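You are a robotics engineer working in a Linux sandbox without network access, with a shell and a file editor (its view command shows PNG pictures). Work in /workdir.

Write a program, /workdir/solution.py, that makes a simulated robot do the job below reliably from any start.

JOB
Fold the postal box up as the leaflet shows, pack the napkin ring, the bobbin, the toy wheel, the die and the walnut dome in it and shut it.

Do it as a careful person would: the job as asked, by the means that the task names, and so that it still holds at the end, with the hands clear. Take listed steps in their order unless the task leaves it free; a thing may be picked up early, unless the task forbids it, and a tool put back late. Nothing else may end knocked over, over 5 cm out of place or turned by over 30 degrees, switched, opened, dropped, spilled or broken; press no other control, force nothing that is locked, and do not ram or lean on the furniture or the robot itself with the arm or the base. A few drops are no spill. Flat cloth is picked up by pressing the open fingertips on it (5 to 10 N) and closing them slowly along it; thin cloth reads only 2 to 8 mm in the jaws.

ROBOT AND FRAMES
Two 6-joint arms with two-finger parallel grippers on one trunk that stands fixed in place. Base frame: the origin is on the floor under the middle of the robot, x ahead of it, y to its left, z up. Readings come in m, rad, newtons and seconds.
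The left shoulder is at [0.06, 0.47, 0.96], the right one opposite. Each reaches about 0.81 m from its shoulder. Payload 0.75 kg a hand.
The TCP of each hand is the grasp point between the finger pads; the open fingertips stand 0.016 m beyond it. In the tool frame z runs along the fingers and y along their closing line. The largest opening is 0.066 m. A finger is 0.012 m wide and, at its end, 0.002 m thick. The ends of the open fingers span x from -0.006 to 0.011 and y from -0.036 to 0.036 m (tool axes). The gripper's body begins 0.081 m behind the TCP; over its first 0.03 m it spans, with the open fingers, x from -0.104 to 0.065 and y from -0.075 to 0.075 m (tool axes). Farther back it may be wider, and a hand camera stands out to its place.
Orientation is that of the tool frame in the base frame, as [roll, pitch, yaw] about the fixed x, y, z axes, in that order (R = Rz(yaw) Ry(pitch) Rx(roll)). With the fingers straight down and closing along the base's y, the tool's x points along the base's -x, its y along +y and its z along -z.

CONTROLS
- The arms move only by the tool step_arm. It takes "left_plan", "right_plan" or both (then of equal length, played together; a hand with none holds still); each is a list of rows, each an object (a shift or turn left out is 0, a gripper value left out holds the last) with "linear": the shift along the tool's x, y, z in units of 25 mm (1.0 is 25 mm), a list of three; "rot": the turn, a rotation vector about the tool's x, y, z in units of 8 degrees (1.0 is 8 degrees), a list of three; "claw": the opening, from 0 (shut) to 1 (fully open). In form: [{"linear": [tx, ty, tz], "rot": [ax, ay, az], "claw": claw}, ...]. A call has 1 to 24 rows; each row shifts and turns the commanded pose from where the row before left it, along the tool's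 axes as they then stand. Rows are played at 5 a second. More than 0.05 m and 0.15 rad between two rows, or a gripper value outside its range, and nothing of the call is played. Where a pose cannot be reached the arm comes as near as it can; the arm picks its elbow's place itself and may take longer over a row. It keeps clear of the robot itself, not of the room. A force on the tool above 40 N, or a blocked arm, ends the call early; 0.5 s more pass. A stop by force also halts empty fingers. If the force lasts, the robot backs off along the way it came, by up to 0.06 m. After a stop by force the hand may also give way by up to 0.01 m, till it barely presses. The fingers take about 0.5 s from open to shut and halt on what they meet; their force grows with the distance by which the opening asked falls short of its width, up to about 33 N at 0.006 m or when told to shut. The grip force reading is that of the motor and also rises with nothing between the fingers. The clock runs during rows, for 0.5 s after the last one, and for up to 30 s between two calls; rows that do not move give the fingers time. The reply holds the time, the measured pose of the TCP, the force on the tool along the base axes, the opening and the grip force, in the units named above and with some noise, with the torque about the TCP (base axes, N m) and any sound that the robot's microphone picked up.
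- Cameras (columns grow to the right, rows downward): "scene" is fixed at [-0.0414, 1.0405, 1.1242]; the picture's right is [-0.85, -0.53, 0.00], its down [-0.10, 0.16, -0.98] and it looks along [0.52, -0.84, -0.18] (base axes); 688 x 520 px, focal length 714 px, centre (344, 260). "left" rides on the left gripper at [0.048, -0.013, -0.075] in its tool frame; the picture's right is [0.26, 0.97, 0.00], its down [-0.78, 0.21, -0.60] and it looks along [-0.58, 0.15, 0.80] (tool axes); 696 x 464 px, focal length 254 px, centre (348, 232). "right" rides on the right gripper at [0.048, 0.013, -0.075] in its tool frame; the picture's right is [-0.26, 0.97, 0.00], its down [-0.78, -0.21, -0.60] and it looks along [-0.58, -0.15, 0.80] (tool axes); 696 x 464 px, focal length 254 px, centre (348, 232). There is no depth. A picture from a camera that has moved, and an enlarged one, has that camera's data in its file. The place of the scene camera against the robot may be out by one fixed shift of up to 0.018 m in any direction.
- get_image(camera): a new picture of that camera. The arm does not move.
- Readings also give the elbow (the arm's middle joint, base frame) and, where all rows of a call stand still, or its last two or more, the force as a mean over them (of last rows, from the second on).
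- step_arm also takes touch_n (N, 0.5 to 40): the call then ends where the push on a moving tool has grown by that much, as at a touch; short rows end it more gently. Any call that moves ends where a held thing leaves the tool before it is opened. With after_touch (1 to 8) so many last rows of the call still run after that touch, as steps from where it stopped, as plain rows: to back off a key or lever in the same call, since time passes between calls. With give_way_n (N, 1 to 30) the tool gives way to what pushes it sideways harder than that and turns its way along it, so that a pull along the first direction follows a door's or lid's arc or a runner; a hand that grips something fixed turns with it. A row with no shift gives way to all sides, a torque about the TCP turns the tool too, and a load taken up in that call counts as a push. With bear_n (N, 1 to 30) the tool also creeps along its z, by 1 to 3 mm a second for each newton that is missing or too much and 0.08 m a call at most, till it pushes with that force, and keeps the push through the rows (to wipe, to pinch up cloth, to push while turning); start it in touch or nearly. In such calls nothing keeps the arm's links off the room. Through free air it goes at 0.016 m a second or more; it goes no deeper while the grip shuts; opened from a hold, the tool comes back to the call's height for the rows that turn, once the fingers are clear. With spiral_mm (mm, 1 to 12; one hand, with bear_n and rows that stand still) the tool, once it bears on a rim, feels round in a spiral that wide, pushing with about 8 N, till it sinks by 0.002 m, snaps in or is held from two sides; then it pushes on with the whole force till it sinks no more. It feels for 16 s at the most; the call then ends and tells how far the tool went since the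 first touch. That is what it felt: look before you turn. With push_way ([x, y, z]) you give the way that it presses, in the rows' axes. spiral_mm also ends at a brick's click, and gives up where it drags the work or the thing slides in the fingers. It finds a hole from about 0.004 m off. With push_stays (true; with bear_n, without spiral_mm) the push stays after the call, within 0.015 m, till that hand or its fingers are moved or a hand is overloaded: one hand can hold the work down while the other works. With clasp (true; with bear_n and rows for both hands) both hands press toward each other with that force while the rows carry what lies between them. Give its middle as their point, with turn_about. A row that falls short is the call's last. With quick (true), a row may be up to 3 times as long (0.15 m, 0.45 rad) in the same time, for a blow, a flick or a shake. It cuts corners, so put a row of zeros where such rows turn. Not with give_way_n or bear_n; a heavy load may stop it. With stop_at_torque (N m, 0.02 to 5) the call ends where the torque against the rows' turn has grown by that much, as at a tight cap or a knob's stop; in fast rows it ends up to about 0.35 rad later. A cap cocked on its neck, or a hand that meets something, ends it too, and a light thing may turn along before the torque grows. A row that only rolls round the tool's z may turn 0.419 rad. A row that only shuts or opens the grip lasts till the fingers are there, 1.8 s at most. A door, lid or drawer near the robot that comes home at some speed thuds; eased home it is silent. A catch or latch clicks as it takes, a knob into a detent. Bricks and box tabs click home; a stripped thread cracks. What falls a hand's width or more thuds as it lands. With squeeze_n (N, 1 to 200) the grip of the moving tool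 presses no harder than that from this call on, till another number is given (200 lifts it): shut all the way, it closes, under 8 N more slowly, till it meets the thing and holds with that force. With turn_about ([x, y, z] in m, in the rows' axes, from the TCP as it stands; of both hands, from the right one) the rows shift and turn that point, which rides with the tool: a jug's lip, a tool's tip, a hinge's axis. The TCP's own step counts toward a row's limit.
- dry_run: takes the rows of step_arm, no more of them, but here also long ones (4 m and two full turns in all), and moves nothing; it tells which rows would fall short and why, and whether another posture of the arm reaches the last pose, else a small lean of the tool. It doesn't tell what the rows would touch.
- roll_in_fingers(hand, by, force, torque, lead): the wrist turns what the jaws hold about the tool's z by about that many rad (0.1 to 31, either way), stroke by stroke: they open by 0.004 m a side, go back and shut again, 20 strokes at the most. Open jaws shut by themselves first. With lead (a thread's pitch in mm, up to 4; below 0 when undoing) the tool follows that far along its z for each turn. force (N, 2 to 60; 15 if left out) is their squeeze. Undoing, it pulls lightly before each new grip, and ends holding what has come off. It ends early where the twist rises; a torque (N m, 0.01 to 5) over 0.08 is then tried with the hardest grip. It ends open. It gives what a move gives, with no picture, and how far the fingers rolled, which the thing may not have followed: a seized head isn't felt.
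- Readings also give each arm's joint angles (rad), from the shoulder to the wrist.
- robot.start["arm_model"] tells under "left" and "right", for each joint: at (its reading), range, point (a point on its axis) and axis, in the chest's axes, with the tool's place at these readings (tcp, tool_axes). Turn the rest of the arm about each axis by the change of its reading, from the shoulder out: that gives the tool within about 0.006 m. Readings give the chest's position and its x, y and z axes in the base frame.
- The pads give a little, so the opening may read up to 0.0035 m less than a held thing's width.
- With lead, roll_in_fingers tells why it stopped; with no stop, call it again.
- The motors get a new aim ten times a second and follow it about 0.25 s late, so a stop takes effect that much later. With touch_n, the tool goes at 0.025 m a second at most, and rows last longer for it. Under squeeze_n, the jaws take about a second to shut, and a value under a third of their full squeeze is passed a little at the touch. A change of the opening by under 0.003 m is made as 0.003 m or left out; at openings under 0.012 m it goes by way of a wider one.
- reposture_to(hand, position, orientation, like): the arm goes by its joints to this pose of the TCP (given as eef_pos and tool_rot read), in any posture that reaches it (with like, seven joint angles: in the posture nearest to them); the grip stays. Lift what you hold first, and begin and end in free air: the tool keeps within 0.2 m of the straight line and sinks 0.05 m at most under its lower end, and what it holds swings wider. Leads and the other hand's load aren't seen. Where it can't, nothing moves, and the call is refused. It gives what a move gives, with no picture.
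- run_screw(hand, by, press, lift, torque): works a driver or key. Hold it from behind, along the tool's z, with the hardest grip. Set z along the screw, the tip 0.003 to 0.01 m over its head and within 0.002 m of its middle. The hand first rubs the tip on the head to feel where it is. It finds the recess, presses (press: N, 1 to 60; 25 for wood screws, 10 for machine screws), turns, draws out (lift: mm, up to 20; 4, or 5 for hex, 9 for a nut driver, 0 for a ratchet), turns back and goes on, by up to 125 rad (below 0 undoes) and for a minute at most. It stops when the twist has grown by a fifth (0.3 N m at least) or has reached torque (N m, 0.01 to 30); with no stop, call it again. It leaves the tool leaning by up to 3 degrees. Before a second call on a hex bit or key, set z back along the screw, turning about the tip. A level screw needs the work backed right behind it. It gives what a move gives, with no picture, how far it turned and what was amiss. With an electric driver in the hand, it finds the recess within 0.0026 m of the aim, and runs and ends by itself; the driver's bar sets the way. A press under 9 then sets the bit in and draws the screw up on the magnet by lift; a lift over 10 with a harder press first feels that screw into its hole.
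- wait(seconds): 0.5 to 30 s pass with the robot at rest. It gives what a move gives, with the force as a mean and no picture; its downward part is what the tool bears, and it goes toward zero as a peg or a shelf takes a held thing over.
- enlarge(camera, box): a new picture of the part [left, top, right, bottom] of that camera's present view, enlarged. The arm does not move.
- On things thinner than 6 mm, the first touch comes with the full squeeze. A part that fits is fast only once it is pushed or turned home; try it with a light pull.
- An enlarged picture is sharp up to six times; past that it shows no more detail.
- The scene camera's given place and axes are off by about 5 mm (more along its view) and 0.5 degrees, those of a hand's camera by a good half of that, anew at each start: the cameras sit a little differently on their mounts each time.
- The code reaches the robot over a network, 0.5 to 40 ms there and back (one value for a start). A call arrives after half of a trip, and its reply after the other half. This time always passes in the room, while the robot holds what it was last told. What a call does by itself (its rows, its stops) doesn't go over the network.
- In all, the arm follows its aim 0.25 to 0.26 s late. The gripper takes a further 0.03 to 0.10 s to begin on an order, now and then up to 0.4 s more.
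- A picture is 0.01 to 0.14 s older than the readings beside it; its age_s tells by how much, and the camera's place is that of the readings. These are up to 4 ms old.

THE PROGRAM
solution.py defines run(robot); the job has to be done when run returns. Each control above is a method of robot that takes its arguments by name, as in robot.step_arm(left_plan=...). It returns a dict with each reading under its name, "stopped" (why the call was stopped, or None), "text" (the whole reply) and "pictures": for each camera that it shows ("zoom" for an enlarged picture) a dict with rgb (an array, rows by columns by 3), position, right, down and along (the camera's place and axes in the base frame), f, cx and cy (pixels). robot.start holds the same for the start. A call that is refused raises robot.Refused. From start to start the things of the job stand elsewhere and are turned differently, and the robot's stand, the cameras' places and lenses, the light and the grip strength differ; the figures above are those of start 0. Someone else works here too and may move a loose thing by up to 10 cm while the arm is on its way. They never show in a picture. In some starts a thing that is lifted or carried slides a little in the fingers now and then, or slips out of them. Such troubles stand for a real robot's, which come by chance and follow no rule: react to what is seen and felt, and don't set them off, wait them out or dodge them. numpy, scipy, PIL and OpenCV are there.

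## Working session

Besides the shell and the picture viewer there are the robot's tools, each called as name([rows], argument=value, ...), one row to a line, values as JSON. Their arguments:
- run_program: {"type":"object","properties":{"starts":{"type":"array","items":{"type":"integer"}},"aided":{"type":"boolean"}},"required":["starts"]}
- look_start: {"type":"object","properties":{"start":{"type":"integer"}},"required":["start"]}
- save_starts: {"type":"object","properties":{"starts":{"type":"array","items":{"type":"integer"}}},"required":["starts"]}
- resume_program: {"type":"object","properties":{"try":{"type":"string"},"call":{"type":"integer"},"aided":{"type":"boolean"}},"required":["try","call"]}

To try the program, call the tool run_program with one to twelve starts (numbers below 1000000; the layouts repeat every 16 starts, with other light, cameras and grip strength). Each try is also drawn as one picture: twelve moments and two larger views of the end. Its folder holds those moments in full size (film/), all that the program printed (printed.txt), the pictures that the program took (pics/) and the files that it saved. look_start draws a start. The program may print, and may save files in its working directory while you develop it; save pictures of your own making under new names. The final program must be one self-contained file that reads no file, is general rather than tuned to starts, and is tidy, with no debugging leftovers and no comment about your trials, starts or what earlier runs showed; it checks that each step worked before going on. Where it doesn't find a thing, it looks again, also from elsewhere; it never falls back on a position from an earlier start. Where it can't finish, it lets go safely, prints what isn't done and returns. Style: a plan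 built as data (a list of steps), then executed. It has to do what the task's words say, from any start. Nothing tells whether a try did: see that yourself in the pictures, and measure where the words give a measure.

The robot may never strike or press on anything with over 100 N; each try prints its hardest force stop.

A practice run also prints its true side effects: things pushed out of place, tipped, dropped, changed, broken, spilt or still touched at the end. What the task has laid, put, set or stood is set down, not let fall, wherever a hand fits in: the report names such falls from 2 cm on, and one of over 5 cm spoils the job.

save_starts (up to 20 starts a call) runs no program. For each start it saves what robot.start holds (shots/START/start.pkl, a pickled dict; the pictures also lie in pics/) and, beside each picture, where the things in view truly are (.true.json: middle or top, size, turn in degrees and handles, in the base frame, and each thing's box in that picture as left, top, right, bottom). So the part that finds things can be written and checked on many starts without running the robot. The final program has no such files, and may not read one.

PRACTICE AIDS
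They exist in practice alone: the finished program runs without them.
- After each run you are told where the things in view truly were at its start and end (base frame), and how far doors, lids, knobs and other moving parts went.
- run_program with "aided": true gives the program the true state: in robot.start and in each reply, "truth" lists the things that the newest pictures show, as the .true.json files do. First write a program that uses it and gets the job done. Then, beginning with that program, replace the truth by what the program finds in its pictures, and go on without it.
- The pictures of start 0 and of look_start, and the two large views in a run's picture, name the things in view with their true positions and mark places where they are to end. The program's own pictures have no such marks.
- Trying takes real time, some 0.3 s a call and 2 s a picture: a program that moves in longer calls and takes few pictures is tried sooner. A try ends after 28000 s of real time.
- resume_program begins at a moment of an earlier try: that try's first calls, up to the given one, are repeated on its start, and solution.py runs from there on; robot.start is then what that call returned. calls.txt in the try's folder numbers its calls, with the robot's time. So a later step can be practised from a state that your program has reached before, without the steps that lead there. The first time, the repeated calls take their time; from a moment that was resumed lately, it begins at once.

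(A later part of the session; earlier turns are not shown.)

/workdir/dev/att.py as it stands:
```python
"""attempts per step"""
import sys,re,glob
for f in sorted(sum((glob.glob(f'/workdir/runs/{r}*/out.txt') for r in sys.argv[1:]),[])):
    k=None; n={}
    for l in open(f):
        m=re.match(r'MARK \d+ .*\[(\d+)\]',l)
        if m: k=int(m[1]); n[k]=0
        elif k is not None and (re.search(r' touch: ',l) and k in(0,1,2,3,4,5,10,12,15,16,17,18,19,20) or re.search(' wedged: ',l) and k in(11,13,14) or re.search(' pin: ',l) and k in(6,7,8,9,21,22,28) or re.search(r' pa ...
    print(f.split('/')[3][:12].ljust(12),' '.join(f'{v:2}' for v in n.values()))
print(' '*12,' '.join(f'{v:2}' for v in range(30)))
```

run_program(starts=[64,65,66,67,68,69,70,71,72,73,74,75], aided=true)

```text
start 64: the program ran to its end; ended at 1874 s after 970 calls; force stops 2, the hardest at 40 N; side effects: none; picture: runs/119_start64/film.png
truly, at the start (base frame, m): postal box middle [0.539, -0.195, 0.741], turned 179.0 degrees; napkin ring middle [0.47, 0.077, 0.754], turned -84.0 degrees; postal box inside top [0.539, -0.196, 0.743], turned 179.0 degrees; bobbin middle [0.589, 0.221, 0.756], turned -76.0 degrees; toy wheel middle [0.591, 0.071, 0.75], turned -118.0 degrees; die middle [0.695, 0.192, 0.755], turned -42.0 degrees; walnut dome middle [0.663, 0.124, 0.754], turned -111.0 degrees; postal box right front ear middle [0.438, -0.083, 0.741], turned to -0.0 degrees (shut 90.0, open 0.0); postal box right side middle [0.436, -0.193, 0.741], turned to 0.0 degrees (shut 90.0, open 0.0); brass corner pin middle [0.347, 0.433, 0.788], turned -90.0 degrees; brass corner pin middle [0.299, 0.433, 0.788], turned -90.0 degrees; postal box right back ear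 middle [0.434, -0.3, 0.741], turned to 0.0 degrees (shut 90.0, open 0.0); brass corner pin middle [0.347, 0.481, 0.788], turned -90.0 degrees; postal box front wall middle [0.541, -0.086, 0.741], turned to -0.0 degrees (shut 90.0, open 0.0); brass corner pin middle [0.299, 0.481, 0.788], turned -90.0 degrees; drilled pin block middle [0.323, 0.457, 0.758], turned -90.0 degrees
truly, at the end (base frame, m): postal box inside top [0.457, 0.031, 0.743], turned 174.0 degrees; brass corner pin middle [0.299, 0.481, 0.788], turned -90.0 degrees; brass corner pin middle [0.299, 0.433, 0.788], turned -90.0 degrees; brass corner pin middle [0.347, 0.481, 0.788], turned -90.0 degrees; brass corner pin middle [0.347, 0.433, 0.788], turned -90.0 degrees; drilled pin block middle [0.323, 0.457, 0.758], turned -90.0 degrees; cross divider middle [0.28, 0.602, 0.771], turned -90.0 degrees; cross divider middle [0.328, 0.602, 0.771], turned -90.0 degrees; cross divider middle [0.376, 0.602, 0.771], turned -90.0 degrees; small slotted board middle [0.328, 0.603, 0.749], turned -90.0 degrees; walnut bay lid middle [0.46, 0.468, 0.756], turned -90.0 degrees; pine bay lid middle [0.46, 0.608, 0.756], turned -90.0 degrees; pine bay lid middle [0.546, 0.468, 0.756], turned -90.0 degrees
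truly, parts that move: postal box right front ear turns from 90 (shut) to 0 (open) degrees: -0 at the start, -36.6 to 172 on the way, 89.5 at the end; postal box right side turns from 90 (shut) to 0 (open) degrees: 0 at the start, 0 to 150.8 on the way, 89.4 at the end; postal box right back ear turns from 90 (shut) to 0 (open) degrees: 0 at the start, -37.2 to 172 on the way, 89.6 at the end; postal box front wall turns from 90 (shut) to 0 (open) degrees: -0 at the start, -2.1 to 90.8 on the way, 89.4 at the end; postal box wall top turns from 90 (shut) to 0 (open) degrees: 0 at the start, -0.3 to 81.4 on the way, 80.3 at the end; postal box back wall turns from 90 (shut) to 0 (open) degrees: -0 at the start, -0.4 to 90.6 on the way, 87.2 at the end; postal box left back ear turns from 90 (shut) to 0 (open) degrees: 0 at the start, -28.2 to 172 on the way, 89.6 at the end; postal box left side turns from 90 (shut) to 0 (open) degrees: 0 at the start, 0 to 149.1 on the way, 89.4 at the end

start 65: the program ran to its end; ended at 2011 s after 1007 calls; force stops 0; side effects: none; picture: runs/119_start65/film.png
truly, at the start (base frame, m): postal box middle [0.261, -0.195, 0.741], turned 120.0 degrees; napkin ring middle [0.415, 0.015, 0.754], turned -128.0 degrees; postal box inside top [0.26, -0.195, 0.743], turned 120.0 degrees; bobbin middle [0.496, 0.049, 0.756], turned -125.0 degrees; toy wheel middle [0.463, -0.054, 0.75], turned -127.0 degrees; die middle [0.575, -0.016, 0.755], turned -102.0 degrees; walnut dome middle [0.571, -0.095, 0.754], turned -138.0 degrees; leaflet middle [0.423, -0.413, 0.873], turned -132.0 degrees; postal box right front ear middle [0.306, -0.05, 0.741], turned to -0.0 degrees (shut 90.0, open 0.0); postal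 box left front ear middle [0.408, -0.229, 0.741], turned to -0.0 degrees (shut 90.0, open 0.0); postal box left side middle [0.313, -0.284, 0.741], turned to 0.0 degrees (shut 90.0, open 0.0); postal box front wall middle [0.356, -0.141, 0.741], turned to -0.0 degrees (shut 90.0, open 0.0); postal box wall top middle [0.377, -0.129, 0.741], turned to -0.0 degrees (shut 90.0, open 0.0); postal box inner wall middle [0.398, -0.117, 0.741], turned to 0.0 degrees (shut 90.0, open 0.0); postal box left back ear middle [0.219, -0.337, 0.741], turned to 0.0 degrees (shut 90.0, open 0.0); postal box back wall middle [0.167, -0.248, 0.741], turned to -0.0 degrees (shut 90.0, open 0.0)
truly, at the end (base frame, m): postal box middle [0.384, -0.073, 0.741], turned 157.0 degrees; napkin ring middle [0.239, -0.403, 0.754], turned -23.0 degrees; postal box inside top [0.383, -0.075, 0.743], turned 157.0 degrees; bobbin middle [0.565, -0.162, 0.756], turned 161.0 degrees; toy wheel middle [0.637, -0.122, 0.75], turned -142.0 degrees; die middle [0.675, 0.112, 0.755], turned -168.0 degrees; walnut dome middle [0.571, -0.095, 0.754], turned -138.0 degrees; postal box lid flap middle [0.278, -0.328, 0.846], turned to 57.5 degrees (shut 90.0, open 0.0); leaflet middle [0.423, -0.413, 0.873], turned -132.0 degrees; postal box left lid wing middle [0.377, -0.282, 0.81], turned to 102.0 degrees (shut 90.0, open 0.0); postal box lid middle [0.307, -0.257, 0.795], turned to -1.6 degrees (shut 90.0, open 0.0); postal box right lid wing middle [0.238, -0.224, 0.811], turned to 91.4 degrees (shut 90.0, open 0.0)
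truly, parts that move: postal box right front ear turns from 90 (shut) to 0 (open) degrees: -0 at the start, -29 to 172 on the way, 89.5 at the end; postal box left front ear turns from 90 (shut) to 0 (open) degrees: -0 at the start, -32.2 to 170.7 on the way, 89.5 at the end; postal box left side turns from 90 (shut) to 0 (open) degrees: 0 at the start, 0 to 150 on the way, 88.7 at the end; postal box front wall turns from 90 (shut) to 0 (open) degrees: -0 at the start, -1.5 to 90.7 on the way, 89.4 at the end; postal box wall top turns from 90 (shut) to 0 (open) degrees: -0 at the start, -0.4 to 83.8 on the way, 81.6 at the end; postal box inner wall turns from 90 (shut) to 0 (open) degrees: 0 at the start, 0 to 154.5 on the way, 97.3 at the end; postal box left back ear turns from 90 (shut) to 0 (open) degrees: 0 at the start, -32.6 to 169.8 on the way, 89.1 at the end; postal box back wall turns from 90 (shut) to 0 (open) degrees: -0 at the start, -1.2 to 42.8 on the way, 26.3 at the end

start 66: the program ran to its end; ended at 1706 s after 891 calls; force stops 0; side effects: none; picture: runs/119_start66/film.png
truly, at the start (base frame, m): postal box middle [0.293, -0.206, 0.741], turned 138.0 degrees; napkin ring middle [0.449, 0.036, 0.754], turned -128.0 degrees; postal box inside top [0.292, -0.207, 0.743], turned 138.0 degrees; bobbin middle [0.49, 0.09, 0.756], turned -117.0 degrees; toy wheel middle [0.46, -0.045, 0.75], turned -143.0 degrees; die middle [0.545, -0.037, 0.755], turned -132.0 degrees; walnut dome middle [0.59, -0.097, 0.754], turned -157.0 degrees; leaflet middle [0.411, -0.426, 0.873], turned -135.0 degrees; postal box right front ear middle [0.292, -0.055, 0.741], turned to -0.0 degrees (shut 90.0, open 0.0); postal box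 left side middle [0.369, -0.275, 0.741], turned to 0.0 degrees (shut 90.0, open 0.0); postal box inner wall middle [0.399, -0.089, 0.741], turned to 0.0 degrees (shut 90.0, open 0.0); postal box wall top middle [0.383, -0.108, 0.741], turned to 0.0 degrees (shut 90.0, open 0.0); postal box left front ear middle [0.444, -0.194, 0.741], turned to -0.0 degrees (shut 90.0, open 0.0); postal box front wall middle [0.366, -0.126, 0.741], turned to -0.0 degrees (shut 90.0, open 0.0); postal box left back ear middle [0.296, -0.355, 0.741], turned to 0.0 degrees (shut 90.0, open 0.0); postal box right side middle [0.217, -0.136, 0.741], turned to 0.0 degrees (shut 90.0, open 0.0)
truly, at the end (base frame, m): postal box middle [0.43, -0.001, 0.741], turned 145.0 degrees; postal box inside top [0.429, -0.002, 0.743], turned 145.0 degrees; leaflet middle [0.411, -0.426, 0.873], turned -135.0 degrees
truly, parts that move: postal box right front ear turns from 90 (shut) to 0 (open) degrees: -0 at the start, -31.2 to 172 on the way, 89.5 at the end; postal box left side turns from 90 (shut) to 0 (open) degrees: 0 at the start, 0 to 150.7 on the way, 88.6 at the end; postal box inner wall turns from 90 (shut) to 0 (open) degrees: 0 at the start, -1.4 to 123.9 on the way, 97.7 at the end; postal box wall top turns from 90 (shut) to 0 (open) degrees: 0 at the start, -0.5 to 83.2 on the way, 81.2 at the end; postal box left front ear turns from 90 (shut) to 0 (open) degrees: -0 at the start, -35.6 to 171.8 on the way, 89.5 at the end; postal box front wall turns from 90 (shut) to 0 (open) degrees: -0 at the start, -1.1 to 90.7 on the way, 89.4 at the end; postal box left back ear turns from 90 (shut) to 0 (open) degrees: 0 at the start, -36 to 172 on the way, 89.5 at the end; postal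 box right side turns from 90 (shut) to 0 (open) degrees: 0 at the start, 0 to 149.6 on the way, 89.5 at the end

start 67: the program ran to its end; ended at 1749 s after 921 calls; force stops 1, the hardest at 40 N; side effects: none; picture: runs/119_start67/film.png
truly, at the start (base frame, m): postal box middle [0.255, -0.203, 0.741], turned 140.0 degrees; napkin ring middle [0.468, 0.045, 0.754], turned -119.0 degrees; postal box inside top [0.254, -0.204, 0.743], turned 140.0 degrees; bobbin middle [0.523, 0.001, 0.756], turned -124.0 degrees; toy wheel middle [0.474, -0.061, 0.75], turned -117.0 degrees; die middle [0.605, -0.07, 0.755], turned -96.0 degrees; walnut dome middle [0.562, -0.12, 0.754], turned -128.0 degrees; postal box inner wall middle [0.356, -0.082, 0.741], turned to 0.0 degrees (shut 90.0, open 0.0); postal box right front ear middle [0.247, -0.052, 0.741], turned to -0.0 degrees (shut 90.0, open 0.0); postal box wall top middle [0.34, -0.101, 0.741], turned to 0.0 degrees (shut 90.0, open 0.0); postal box front wall middle [0.324, -0.12, 0.741], turned to -0.0 degrees (shut 90.0, open 0.0); leaflet middle [0.421, -0.424, 0.873], turned -136.0 degrees; postal box left side middle [0.334, -0.269, 0.741], turned to 0.0 degrees (shut 90.0, open 0.0); postal box left front ear middle [0.405, -0.184, 0.741], turned to -0.0 degrees (shut 90.0, open 0.0); postal box right side middle [0.176, -0.137, 0.741], turned to 0.0 degrees (shut 90.0, open 0.0); postal box left back ear middle [0.265, -0.352, 0.741], turned to 0.0 degrees (shut 90.0, open 0.0)
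truly, at the end (base frame, m): postal box middle [0.424, -0.024, 0.741], turned 146.0 degrees; postal box inside top [0.423, -0.025, 0.743], turned 146.0 degrees; leaflet middle [0.421, -0.424, 0.873], turned -136.0 degrees; brass corner pin middle [0.552, 0.344, 0.788], turned -135.0 degrees; drilled pin block middle [0.552, 0.378, 0.758], turned -135.0 degrees
truly, parts that move: postal box inner wall turns from 90 (shut) to 0 (open) degrees: 0 at the start, 0 to 154.5 on the way, 100.2 at the end; postal box right front ear turns from 90 (shut) to 0 (open) degrees: -0 at the start, -34.5 to 169.2 on the way, 89.5 at the end; postal box wall top turns from 90 (shut) to 0 (open) degrees: 0 at the start, -0.3 to 79.9 on the way, 78.6 at the end; postal box front wall turns from 90 (shut) to 0 (open) degrees: -0 at the start, -1 to 90.9 on the way, 89.5 at the end; postal box left side turns from 90 (shut) to 0 (open) degrees: 0 at the start, 0 to 151.1 on the way, 88.5 at the end; postal box left front ear turns from 90 (shut) to 0 (open) degrees: -0 at the start, -36.9 to 171.4 on the way, 89.5 at the end; postal box right side turns from 90 (shut) to 0 (open) degrees: 0 at the start, 0 to 150.5 on the way, 89.5 at the end; postal box left back ear turns from 90 (shut) to 0 (open) degrees: 0 at the start, -37.4 to 172 on the way, 90.2 at the end

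start 68: the program ran to its end; ended at 1864 s after 933 calls; force stops 1, the hardest at 40 N; side effects: none; picture: runs/119_start68/film.png
truly, at the start (base frame, m): postal box middle [0.295, -0.21, 0.741], turned 130.0 degrees; napkin ring middle [0.428, 0.033, 0.754], turned -147.0 degrees; postal box inside top [0.294, -0.211, 0.743], turned 130.0 degrees; bobbin middle [0.492, 0.074, 0.756], turned -161.0 degrees; toy wheel middle [0.491, -0.021, 0.75], turned -155.0 degrees; die middle [0.563, -0.118, 0.755], turned -114.0 degrees; walnut dome middle [0.592, -0.06, 0.754], turned -144.0 degrees; postal box left front ear middle [0.446, -0.218, 0.741], turned to -0.0 degrees (shut 90.0, open 0.0); postal box left side middle [0.361, -0.289, 0.741], turned to 0.0 degrees (shut 90.0, open 0.0); postal box front wall middle [0.378, -0.14, 0.741], turned to 0.0 degrees (shut 90.0, open 0.0); postal box wall top middle [0.397, -0.124, 0.741], turned to 0.0 degrees (shut 90.0, open 0.0); leaflet middle [0.407, -0.428, 0.873], turned -133.0 degrees; postal box inner wall middle [0.416, -0.109, 0.741], turned to 0.0 degrees (shut 90.0, open 0.0); postal box right front ear middle [0.313, -0.06, 0.741], turned to -0.0 degrees (shut 90.0, open 0.0); postal box left back ear middle [0.279, -0.358, 0.742], turned to 0.0 degrees (shut 90.0, open 0.0); postal box right side middle [0.228, -0.131, 0.741], turned to -0.0 degrees (shut 90.0, open 0.0)
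truly, at the end (base frame, m): postal box middle [0.428, -0.005, 0.741], turned 147.0 degrees; postal box inside top [0.427, -0.006, 0.743], turned 147.0 degrees; leaflet middle [0.407, -0.428, 0.873], turned -133.0 degrees; brass corner pin middle [0.518, 0.378, 0.788], turned -135.0 degrees; brass corner pin middle [0.552, 0.412, 0.788], turned -135.0 degrees; brass corner pin middle [0.552, 0.344, 0.788], turned -135.0 degrees; brass corner pin middle [0.586, 0.378, 0.788], turned -135.0 degrees; drilled pin block middle [0.552, 0.378, 0.758], turned -135.0 degrees
truly, parts that move: postal box left front ear turns from 90 (shut) to 0 (open) degrees: -0 at the start, -34.6 to 171 on the way, 89.5 at the end; postal box left side turns from 90 (shut) to 0 (open) degrees: 0 at the start, 0 to 150.6 on the way, 88.5 at the end; postal box front wall turns from 90 (shut) to 0 (open) degrees: 0 at the start, -2.4 to 90.8 on the way, 89.4 at the end; postal box wall top turns from 90 (shut) to 0 (open) degrees: 0 at the start, -0.3 to 81.2 on the way, 78.7 at the end; postal box inner wall turns from 90 (shut) to 0 (open) degrees: 0 at the start, 0 to 154.5 on the way, 100.2 at the end; postal box right front ear turns from 90 (shut) to 0 (open) degrees: -0 at the start, -28.9 to 172 on the way, 89.5 at the end; postal box left back ear turns from 90 (shut) to 0 (open) degrees: 0 at the start, -35.1 to 170.7 on the way, 89.6 at the end; postal box right side turns from 90 (shut) to 0 (open) degrees: -0 at the start, -0 to 149.2 on the way, 89.4 at the end

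start 69: the program ran to its end; ended at 1870 s after 990 calls; force stops 0; side effects: none; picture: runs/119_start69/film.png
truly, at the start (base frame, m): postal box middle [0.314, -0.273, 0.741], turned 130.0 degrees; napkin ring middle [0.455, 0.01, 0.754], turned -165.0 degrees; postal box inside top [0.312, -0.274, 0.743], turned 130.0 degrees; bobbin middle [0.572, -0.046, 0.756], turned -160.0 degrees; toy wheel middle [0.501, -0.078, 0.75], turned -154.0 degrees; die middle [0.609, -0.084, 0.755], turned -137.0 degrees; walnut dome middle [0.552, -0.155, 0.754], turned -124.0 degrees; leaflet middle [0.445, -0.469, 0.873], turned -135.0 degrees; postal box left side middle [0.38, -0.352, 0.741], turned to 0.0 degrees (shut 90.0, open 0.0); postal box left back ear middle [0.297, -0.421, 0.741], turned to 0.0 degrees (shut 90.0, open 0.0); postal box left front ear middle [0.464, -0.281, 0.741], turned to -0.0 degrees (shut 90.0, open 0.0); postal box back wall middle [0.23, -0.342, 0.741], turned to -0.0 degrees (shut 90.0, open 0.0); postal box left lid wing middle [0.209, -0.482, 0.741], turned to 0.0 degrees (shut 90.0, open 0.0); postal box front wall middle [0.397, -0.203, 0.741], turned to -0.0 degrees (shut 90.0, open 0.0); brass corner pin middle [0.587, 0.376, 0.788], turned -135.0 degrees; postal box wall top middle [0.416, -0.187, 0.741], turned to 0.0 degrees (shut 90.0, open 0.0)
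truly, at the end (base frame, m): postal box middle [0.431, -0.091, 0.741], turned 144.0 degrees; postal box inside top [0.43, -0.093, 0.743], turned 144.0 degrees; leaflet middle [0.445, -0.469, 0.873], turned -135.0 degrees; brass corner pin middle [0.553, 0.342, 0.788], turned -135.0 degrees; brass corner pin middle [0.587, 0.376, 0.788], turned -135.0 degrees
truly, parts that move: postal box left side turns from 90 (shut) to 0 (open) degrees: 0 at the start, 0 to 149.7 on the way, 88.6 at the end; postal box left back ear turns from 90 (shut) to 0 (open) degrees: 0 at the start, -33.6 to 170.2 on the way, 90.3 at the end; postal box left front ear turns from 90 (shut) to 0 (open) degrees: -0 at the start, -33 to 171.4 on the way, 89.5 at the end; postal box back wall turns from 90 (shut) to 0 (open) degrees: -0 at the start, -0.5 to 90.6 on the way, 87.7 at the end; postal box left lid wing turns from 90 (shut) to 0 (open) degrees: 0 at the start, 0 to 172 on the way, 101.9 at the end; postal box front wall turns from 90 (shut) to 0 (open) degrees: -0 at the start, -1.3 to 90.8 on the way, 89.4 at the end; postal box wall top turns from 90 (shut) to 0 (open) degrees: 0 at the start, -0.4 to 82.6 on the way, 80.7 at the end; postal box inner wall turns from 90 (shut) to 0 (open) degrees: 0 at the start, -1.5 to 139.8 on the way, 98.3 at the end

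start 70: the program ran to its end; ended at 1790 s after 942 calls; force stops 0; side effects: none; picture: runs/119_start70/film.png
truly, at the start (base frame, m): postal box middle [0.271, -0.194, 0.741], turned 127.0 degrees; napkin ring middle [0.447, -0.059, 0.754], turned -137.0 degrees; postal box inside top [0.27, -0.195, 0.743], turned 127.0 degrees; bobbin middle [0.453, 0.067, 0.756], turned -118.0 degrees; toy wheel middle [0.491, -0.11, 0.75], turned -134.0 degrees; die middle [0.597, -0.049, 0.755], turned -134.0 degrees; walnut dome middle [0.56, -0.086, 0.754], turned -141.0 degrees; leaflet middle [0.421, -0.425, 0.873], turned -135.0 degrees; postal box right front ear middle [0.298, -0.045, 0.741], turned to -0.0 degrees (shut 90.0, open 0.0); postal box inner wall middle [0.398, -0.1, 0.741], turned to 0.0 degrees (shut 90.0, open 0.0); postal box left side middle [0.333, -0.277, 0.741], turned to 0.0 degrees (shut 90.0, open 0.0); postal box wall top middle [0.378, -0.114, 0.741], turned to -0.0 degrees (shut 90.0, open 0.0); postal box left front ear middle [0.421, -0.211, 0.741], turned to -0.0 degrees (shut 90.0, open 0.0); postal box front wall middle [0.358, -0.129, 0.741], turned to -0.0 degrees (shut 90.0, open 0.0); postal box left back ear middle [0.246, -0.34, 0.741], turned to 0.0 degrees (shut 90.0, open 0.0); postal box right side middle [0.21, -0.111, 0.741], turned to 0.0 degrees (shut 90.0, open 0.0)
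truly, at the end (base frame, m): postal box middle [0.449, 0.01, 0.741], turned 145.0 degrees; postal box inside top [0.448, 0.009, 0.743], turned 145.0 degrees; leaflet middle [0.421, -0.425, 0.873], turned -135.0 degrees; brass corner pin middle [0.518, 0.378, 0.788], turned -135.0 degrees; brass corner pin middle [0.552, 0.412, 0.788], turned -135.0 degrees; brass corner pin middle [0.552, 0.344, 0.788], turned -135.0 degrees; brass corner pin middle [0.586, 0.378, 0.788], turned -135.0 degrees; drilled pin block middle [0.552, 0.378, 0.758], turned -135.0 degrees
truly, parts that move: postal box right front ear turns from 90 (shut) to 0 (open) degrees: -0 at the start, -28.9 to 172 on the way, 89.5 at the end; postal box inner wall turns from 90 (shut) to 0 (open) degrees: 0 at the start, -0.1 to 154.5 on the way, 98.5 at the end; postal box left side turns from 90 (shut) to 0 (open) degrees: 0 at the start, 0 to 151.5 on the way, 88.6 at the end; postal box wall top turns from 90 (shut) to 0 (open) degrees: -0 at the start, -0.4 to 83.1 on the way, 80.4 at the end; postal box left front ear turns from 90 (shut) to 0 (open) degrees: -0 at the start, -38.6 to 171.7 on the way, 89.5 at the end; postal box front wall turns from 90 (shut) to 0 (open) degrees: -0 at the start, -1.4 to 90.8 on the way, 89.4 at the end; postal box left back ear turns from 90 (shut) to 0 (open) degrees: 0 at the start, -39.1 to 169.9 on the way, 90 at the end; postal box right side turns from 90 (shut) to 0 (open) degrees: 0 at the start, 0 to 149.2 on the way, 89.5 at the end

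start 71: the program ran to its end; ended at 1814 s after 967 calls; force stops 0; side effects: none; picture: runs/119_start71/film.png
truly, at the start (base frame, m): postal box middle [0.28, -0.165, 0.741], turned 139.0 degrees; napkin ring middle [0.421, 0.006, 0.754], turned -135.0 degrees; postal box inside top [0.279, -0.166, 0.743], turned 139.0 degrees; bobbin middle [0.448, 0.064, 0.756], turned -142.0 degrees; toy wheel middle [0.487, -0.059, 0.75], turned -165.0 degrees; die middle [0.577, 0.027, 0.755], turned -85.0 degrees; walnut dome middle [0.567, -0.173, 0.754], turned -126.0 degrees; postal box right front ear middle [0.274, -0.014, 0.741], turned to -0.0 degrees (shut 90.0, open 0.0); postal box inner wall middle [0.383, -0.046, 0.741], turned to 0.0 degrees (shut 90.0, open 0.0); postal box left side middle [0.358, -0.232, 0.741], turned to 0.0 degrees (shut 90.0, open 0.0); postal box wall top middle [0.367, -0.064, 0.741], turned to 0.0 degrees (shut 90.0, open 0.0); postal box front wall middle [0.35, -0.083, 0.741], turned to -0.0 degrees (shut 90.0, open 0.0); postal box back wall middle [0.209, -0.247, 0.741], turned to -0.0 degrees (shut 90.0, open 0.0); postal box right side middle [0.202, -0.098, 0.741], turned to 0.0 degrees (shut 90.0, open 0.0); postal box left front ear middle [0.43, -0.149, 0.741], turned to -0.0 degrees (shut 90.0, open 0.0); postal box left back ear middle [0.288, -0.314, 0.741], turned to 0.0 degrees (shut 90.0, open 0.0)
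truly, at the end (base frame, m): postal box inside top [0.434, 0.01, 0.743], turned 144.0 degrees; leaflet middle [0.421, -0.421, 0.873], turned -134.0 degrees
truly, parts that move: postal box right front ear turns from 90 (shut) to 0 (open) degrees: -0 at the start, -28.9 to 172 on the way, 89.5 at the end; postal box inner wall turns from 90 (shut) to 0 (open) degrees: 0 at the start, 0 to 153.9 on the way, 98.7 at the end; postal box left side turns from 90 (shut) to 0 (open) degrees: 0 at the start, 0 to 150.2 on the way, 89.2 at the end; postal box wall top turns from 90 (shut) to 0 (open) degrees: 0 at the start, -0.4 to 82.6 on the way, 80.2 at the end; postal box front wall turns from 90 (shut) to 0 (open) degrees: -0 at the start, -1 to 90.9 on the way, 89.4 at the end; postal box back wall turns from 90 (shut) to 0 (open) degrees: -0 at the start, -2.6 to 90.6 on the way, 87.3 at the end; postal box right side turns from 90 (shut) to 0 (open) degrees: 0 at the start, 0 to 149 on the way, 89.6 at the end; postal box left front ear turns from 90 (shut) to 0 (open) degrees: -0 at the start, -34 to 168.7 on the way, 89.5 at the end

start 72: the program ran to its end; ended at 1867 s after 963 calls; force stops 0; side effects: none; picture: runs/119_start72/film.png
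truly, at the start (base frame, m): postal box middle [0.265, -0.175, 0.741], turned 138.0 degrees; napkin ring middle [0.471, -0.032, 0.754], turned -155.0 degrees; postal box inside top [0.264, -0.176, 0.743], turned 138.0 degrees; bobbin middle [0.555, 0.063, 0.756], turned -162.0 degrees; toy wheel middle [0.509, -0.136, 0.75], turned -169.0 degrees; die middle [0.579, -0.002, 0.755], turned -113.0 degrees; walnut dome middle [0.568, -0.097, 0.754], turned -155.0 degrees; postal box right front ear middle [0.261, -0.024, 0.741], turned to -0.0 degrees (shut 90.0, open 0.0); postal box inner wall middle [0.369, -0.057, 0.741], turned to 0.0 degrees (shut 90.0, open 0.0); postal box wall top middle [0.353, -0.076, 0.741], turned to 0.0 degrees (shut 90.0, open 0.0); postal box front wall middle [0.337, -0.094, 0.741], turned to -0.0 degrees (shut 90.0, open 0.0); postal box left side middle [0.342, -0.244, 0.741], turned to 0.0 degrees (shut 90.0, open 0.0); leaflet middle [0.44, -0.408, 0.873], turned -136.0 degrees; postal box left front ear middle [0.415, -0.161, 0.741], turned to -0.0 degrees (shut 90.0, open 0.0); postal box left back ear middle [0.27, -0.324, 0.741], turned to 0.0 degrees (shut 90.0, open 0.0); postal box right side middle [0.188, -0.107, 0.741], turned to 0.0 degrees (shut 90.0, open 0.0)
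truly, at the end (base frame, m): postal box inside top [0.419, -0.018, 0.743], turned 151.0 degrees; leaflet middle [0.44, -0.408, 0.873], turned -136.0 degrees; brass corner pin middle [0.552, 0.344, 0.788], turned -135.0 degrees; brass corner pin middle [0.586, 0.378, 0.788], turned -135.0 degrees
truly, parts that move: postal box right front ear turns from 90 (shut) to 0 (open) degrees: -0 at the start, -28.2 to 171.4 on the way, 89.5 at the end; postal box inner wall turns from 90 (shut) to 0 (open) degrees: 0 at the start, 0 to 154.5 on the way, 98.7 at the end; postal box wall top turns from 90 (shut) to 0 (open) degrees: 0 at the start, -0.4 to 82.9 on the way, 80.2 at the end; postal box front wall turns from 90 (shut) to 0 (open) degrees: -0 at the start, -1.1 to 90.8 on the way, 89.4 at the end; postal box left side turns from 90 (shut) to 0 (open) degrees: 0 at the start, 0 to 151.3 on the way, 88.6 at the end; postal box left front ear turns from 90 (shut) to 0 (open) degrees: -0 at the start, -38.1 to 170.7 on the way, 89.5 at the end; postal box left back ear turns from 90 (shut) to 0 (open) degrees: 0 at the start, -38.6 to 171.2 on the way, 89.5 at the end; postal box right side turns from 90 (shut) to 0 (open) degrees: 0 at the start, 0 to 148.5 on the way, 89.5 at the end

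start 73: the program ran to its end; ended at 1833 s after 991 calls; force stops 0; side effects: none; picture: runs/119_start73/film.png
truly, at the start (base frame, m): postal box middle [0.305, -0.189, 0.741], turned 125.0 degrees; napkin ring middle [0.467, -0.006, 0.754], turned -119.0 degrees; postal box inside top [0.303, -0.19, 0.743], turned 125.0 degrees; bobbin middle [0.498, 0.078, 0.756], turned -147.0 degrees; toy wheel middle [0.503, -0.073, 0.75], turned -99.0 degrees; die middle [0.617, -0.067, 0.755], turned -158.0 degrees; walnut dome middle [0.568, -0.172, 0.754], turned -121.0 degrees; postal box right front ear middle [0.336, -0.042, 0.741], turned to -0.0 degrees (shut 90.0, open 0.0); postal box left side middle [0.364, -0.274, 0.741], turned to 0.0 degrees (shut 90.0, open 0.0); postal box front wall middle [0.393, -0.127, 0.741], turned to -0.0 degrees (shut 90.0, open 0.0); postal box left front ear middle [0.454, -0.21, 0.741], turned to -0.0 degrees (shut 90.0, open 0.0); leaflet middle [0.418, -0.435, 0.873], turned -135.0 degrees; postal box wall top middle [0.414, -0.113, 0.741], turned to 0.0 degrees (shut 90.0, open 0.0); postal box inner wall middle [0.434, -0.099, 0.741], turned to 0.0 degrees (shut 90.0, open 0.0); postal box right side middle [0.245, -0.105, 0.741], turned to 0.0 degrees (shut 90.0, open 0.0); postal box back wall middle [0.216, -0.251, 0.741], turned to -0.0 degrees (shut 90.0, open 0.0)
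truly, at the end (base frame, m): postal box middle [0.441, -0.021, 0.741], turned 144.0 degrees; postal box inside top [0.44, -0.022, 0.743], turned 144.0 degrees; leaflet middle [0.419, -0.435, 0.873], turned -135.0 degrees
truly, parts that move: postal box right front ear turns from 90 (shut) to 0 (open) degrees: -0 at the start, -27.2 to 169.6 on the way, 89.5 at the end; postal box left side turns from 90 (shut) to 0 (open) degrees: 0 at the start, 0 to 150.2 on the way, 88.8 at the end; postal box front wall turns from 90 (shut) to 0 (open) degrees: -0 at the start, -0.9 to 90.9 on the way, 89.3 at the end; postal box left front ear turns from 90 (shut) to 0 (open) degrees: -0 at the start, -33.9 to 171.4 on the way, 89.5 at the end; postal box wall top turns from 90 (shut) to 0 (open) degrees: 0 at the start, -0.4 to 86.3 on the way, 84 at the end; postal box inner wall turns from 90 (shut) to 0 (open) degrees: 0 at the start, -0.2 to 154.5 on the way, 95 at the end; postal box right side turns from 90 (shut) to 0 (open) degrees: 0 at the start, 0 to 148 on the way, 89.4 at the end; postal box back wall turns from 90 (shut) to 0 (open) degrees: -0 at the start, -1.3 to 90.6 on the way, 87.2 at the end

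start 74: the program ran to its end; ended at 1699 s after 906 calls; force stops 0; side effects: none; picture: runs/119_start74/film.png
truly, at the start (base frame, m): postal box middle [0.258, -0.25, 0.741], turned 133.0 degrees; napkin ring middle [0.496, -0.037, 0.754], turned -132.0 degrees; postal box inside top [0.257, -0.252, 0.743], turned 133.0 degrees; bobbin middle [0.514, 0.044, 0.756], turned -129.0 degrees; toy wheel middle [0.485, -0.138, 0.75], turned -158.0 degrees; die middle [0.576, 0.009, 0.755], turned -133.0 degrees; walnut dome middle [0.561, -0.088, 0.754], turned -121.0 degrees; leaflet middle [0.41, -0.431, 0.873], turned -135.0 degrees; postal box left front ear middle [0.409, -0.252, 0.741], turned to -0.0 degrees (shut 90.0, open 0.0); postal box left side middle [0.328, -0.326, 0.741], turned to 0.0 degrees (shut 90.0, open 0.0); postal box front wall middle [0.338, -0.177, 0.741], turned to -0.0 degrees (shut 90.0, open 0.0); postal box wall top middle [0.356, -0.16, 0.741], turned to 0.0 degrees (shut 90.0, open 0.0); postal box inner wall middle [0.374, -0.144, 0.741], turned to 0.0 degrees (shut 90.0, open 0.0); postal box left back ear middle [0.249, -0.399, 0.741], turned to 0.0 degrees (shut 90.0, open 0.0); postal box back wall middle [0.178, -0.324, 0.741], turned to -0.0 degrees (shut 90.0, open 0.0); postal box right front ear middle [0.27, -0.1, 0.741], turned to -0.0 degrees (shut 90.0, open 0.0)
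truly, at the end (base frame, m): postal box middle [0.439, 0.007, 0.741], turned 144.0 degrees; postal box inside top [0.438, 0.006, 0.743], turned 144.0 degrees; leaflet middle [0.41, -0.431, 0.873], turned -135.0 degrees
truly, parts that move: postal box left front ear turns from 90 (shut) to 0 (open) degrees: -0 at the start, -32.1 to 172 on the way, 89.5 at the end; postal box left side turns from 90 (shut) to 0 (open) degrees: 0 at the start, 0 to 149.7 on the way, 88.7 at the end; postal box front wall turns from 90 (shut) to 0 (open) degrees: -0 at the start, -3.3 to 91.3 on the way, 89.4 at the end; postal box wall top turns from 90 (shut) to 0 (open) degrees: 0 at the start, -0.3 to 83.4 on the way, 81.9 at the end; postal box inner wall turns from 90 (shut) to 0 (open) degrees: 0 at the start, -1.1 to 123 on the way, 97.1 at the end; postal box left back ear turns from 90 (shut) to 0 (open) degrees: 0 at the start, -32.6 to 169.6 on the way, 89.6 at the end; postal box back wall turns from 90 (shut) to 0 (open) degrees: -0 at the start, -3 to 90.6 on the way, 87.2 at the end; postal box right front ear turns from 90 (shut) to 0 (open) degrees: -0 at the start, -31 to 172 on the way, 89.5 at the end

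start 75: the program ran to its end; ended at 1749 s after 911 calls; force stops 0; side effects: none; picture: runs/119_start75/film.png
truly, at the start (base frame, m): postal box middle [0.317, -0.192, 0.741], turned 139.0 degrees; napkin ring middle [0.454, 0.048, 0.754], turned -151.0 degrees; postal box inside top [0.316, -0.193, 0.743], turned 139.0 degrees; bobbin middle [0.566, 0.068, 0.756], turned -143.0 degrees; toy wheel middle [0.487, -0.028, 0.75], turned -164.0 degrees; die middle [0.603, -0.064, 0.755], turned -113.0 degrees; walnut dome middle [0.541, -0.111, 0.754], turned -99.0 degrees; leaflet middle [0.42, -0.425, 0.873], turned -135.0 degrees; postal box left side middle [0.395, -0.259, 0.741], turned to 0.0 degrees (shut 90.0, open 0.0); postal box left back ear middle [0.325, -0.341, 0.741], turned to 0.0 degrees (shut 90.0, open 0.0); postal box back wall middle [0.246, -0.274, 0.741], turned to -0.0 degrees (shut 90.0, open 0.0); postal box right front ear middle [0.311, -0.041, 0.741], turned to -0.0 degrees (shut 90.0, open 0.0); postal box left front ear middle [0.467, -0.175, 0.741], turned to -0.0 degrees (shut 90.0, open 0.0); postal box front wall middle [0.388, -0.11, 0.741], turned to -0.0 degrees (shut 90.0, open 0.0); postal box inner wall middle [0.42, -0.072, 0.741], turned to 0.0 degrees (shut 90.0, open 0.0); postal box wall top middle [0.404, -0.091, 0.741], turned to 0.0 degrees (shut 90.0, open 0.0)
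truly, at the end (base frame, m): postal box middle [0.449, -0.029, 0.741], turned 142.0 degrees; postal box inside top [0.448, -0.03, 0.743], turned 142.0 degrees; leaflet middle [0.42, -0.425, 0.873], turned -135.0 degrees
truly, parts that move: postal box left side turns from 90 (shut) to 0 (open) degrees: 0 at the start, 0 to 151.8 on the way, 88.7 at the end; postal box left back ear turns from 90 (shut) to 0 (open) degrees: 0 at the start, -40.5 to 170.7 on the way, 89.9 at the end; postal box back wall turns from 90 (shut) to 0 (open) degrees: -0 at the start, -1.7 to 90.6 on the way, 87.4 at the end; postal box right front ear turns from 90 (shut) to 0 (open) degrees: -0 at the start, -31.5 to 170.5 on the way, 89.5 at the end; postal box left front ear turns from 90 (shut) to 0 (open) degrees: -0 at the start, -40 to 171.7 on the way, 89.5 at the end; postal box front wall turns from 90 (shut) to 0 (open) degrees: -0 at the start, -1.8 to 90.8 on the way, 89.4 at the end; postal box inner wall turns from 90 (shut) to 0 (open) degrees: 0 at the start, -0.1 to 126.9 on the way, 96.4 at the end; postal box wall top turns from 90 (shut) to 0 (open) degrees: 0 at the start, -0.4 to 84.6 on the way, 82.6 at the end
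```

```bash
cd /workdir; cat > dev/tr.sh <<'E'
#!/bin/bash
for r in /workdir/runs/$1_*; do echo "== $(basename $r) $(grep -E '^MARK' $r/out.txt | tail -1 | cut -c1-60)"; grep -E "^MARK|Trying|tucking it|BUG|GONE|CLIP|Failed" $r/out.txt | awk '/^MARK/{m=$0; next} {if(m){sub(/^MARK [0-9]+ [0-9]+s [0-9]+s +/,"",m); printf "  %s\n", m; m=""} sub(/^Trying to [^:]*: /,""); print "     " substr($0,1,110)}'; done
E
chmod +x dev/tr.sh; dev/tr.sh 119; python dev/att.py 119
```

```text
== 119_start64 MARK 968 1866s 1432s  [30] end
  [0] fold the right side to 24 degrees
     a move of the right arm was stopped in row 1 (right hand): the force on the tool passed its limit at 40 N (the
  [19] fold the lid flap to 25 degrees
     a move of the right arm was stopped in row 2 (right hand): the force on the tool passed its limit at 40 N (the
  [26] pack the die
     the die was not where it had been seen.
== 119_start65 MARK 727 1350s 1098s  [23] pack the napkin ring
  [23] pack the napkin ring
     the box has moved.
     the die is not to be seen.
     the die is not to be seen.
     the die is not to be seen.
     the die is not to be seen.
     the die is not to be seen.
     the die is not to be seen.
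     the die is not to be seen.
     no hand can bring the napkin ring there.
         raise Failed(f"could not {step.what}")
     lib.Failed: could not pack the napkin ring
== 119_start66 MARK 889 1700s 1316s  [30] end
== 119_start67 MARK 919 1742s 1397s  [30] end
  [3] fold the left side to 24 degrees
     a move of the right arm was stopped in row 3 (right hand): the force on the tool passed its limit at 40 N (the
== 119_start68 MARK 931 1858s 1476s  [30] end
  [2] fold the right side to 84 degrees
     a move of the right arm was stopped in row 2 (right hand): the force on the tool passed its limit at 40 N (the
  [22] raise the back wall
     Number of samples, -3, must be non-negative..
     BUG
  [23] pack the napkin ring
     the right arm has no free way.
== 119_start69 MARK 988 1864s 1388s  [30] end
== 119_start70 MARK 940 1784s 1360s  [30] end
== 119_start71 MARK 965 1808s 1348s  [30] end
== 119_start72 MARK 961 1861s 1373s  [30] end
  [0] fold the right side to 24 degrees
     the napkin ring was not where it had been seen.
== 119_start73 MARK 989 1827s 1414s  [30] end
== 119_start74 MARK 904 1690s 1317s  [30] end
== 119_start75 MARK 909 1743s 1360s  [30] end
  [8] turn the right back ear in
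     the bobbin was not where it had been seen.
119_start64   2  1  1  2  1  1  1  1  1  1  1  1  2  1  1  2  0  3  0  2  0  1  1  1  1  1  1  1  1  0  0
119_start65   1  1  1  1  1  1  1  1  1  1  1  1  2  1  1  2  1  2  0  1  1  1  1  0
119_start66   1  1  1  1  1  1  1  1  1  1  2  1  1  1  1  2  1  2  0  1  1  1  1  1  1  1  1  1  1  0  0
119_start67   1  1  1  2  1  1  1  1  1  1  1  1  2  2  1  2  1  2  0  1  1  1  1  1  1  1  1  1  1  0  0
119_start68   1  1  1  2  1  1  1  1  1  1  1  1  2  1  1  2  0  3  0  1  1  1  1  1  1  1  1  1  1  0  0
119_start69   1  1  1  1  1  1  1  1  1  1  2  1  2  1  1  2  0  2  0  1  1  1  1  1  1  1  1  1  1  0  0
119_start70   2  1  1  2  1  1  1  1  1  1  1  1  2  1  1  3  0  2  0  1  1  1  1  1  1  1  1  1  1  0  0
119_start71   1  1  1  2  1  1  1  1  1  1  2  1  2  1  1  3  0  2  1  1  1  1  1  1  1  1  1  1  1  0  0
119_start72   1  1  1  1  2  1  1  1  1  1  2  1  2  1  1  2  1  2  0  1  1  1  1  1  1  1  1  1  1  0  0
119_start73   1  1  1  1  1  1  1  1  1  1  2  1  2  2  2  2  0  2  0  1  1  1  1  1  1  1  1  1  1  0  0
119_start74   1  1  1  2  1  1  1  1  1  1  2  1  1  1  1  3  0  2  1  1  0  1  1  1  1  1  1  1  1  0  0
119_start75   1  1  1  1  1  1  1  1  1  1  2  0  1  1  1  2  0  2  0  1  1  1  1  1  1  1  1  1  1  0  0
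              0  1  2  3  4  5  6  7  8  9 10 11 12 13 14 15 16 17 18 19 20 21 22 23 24 25 26 27 28 29
```

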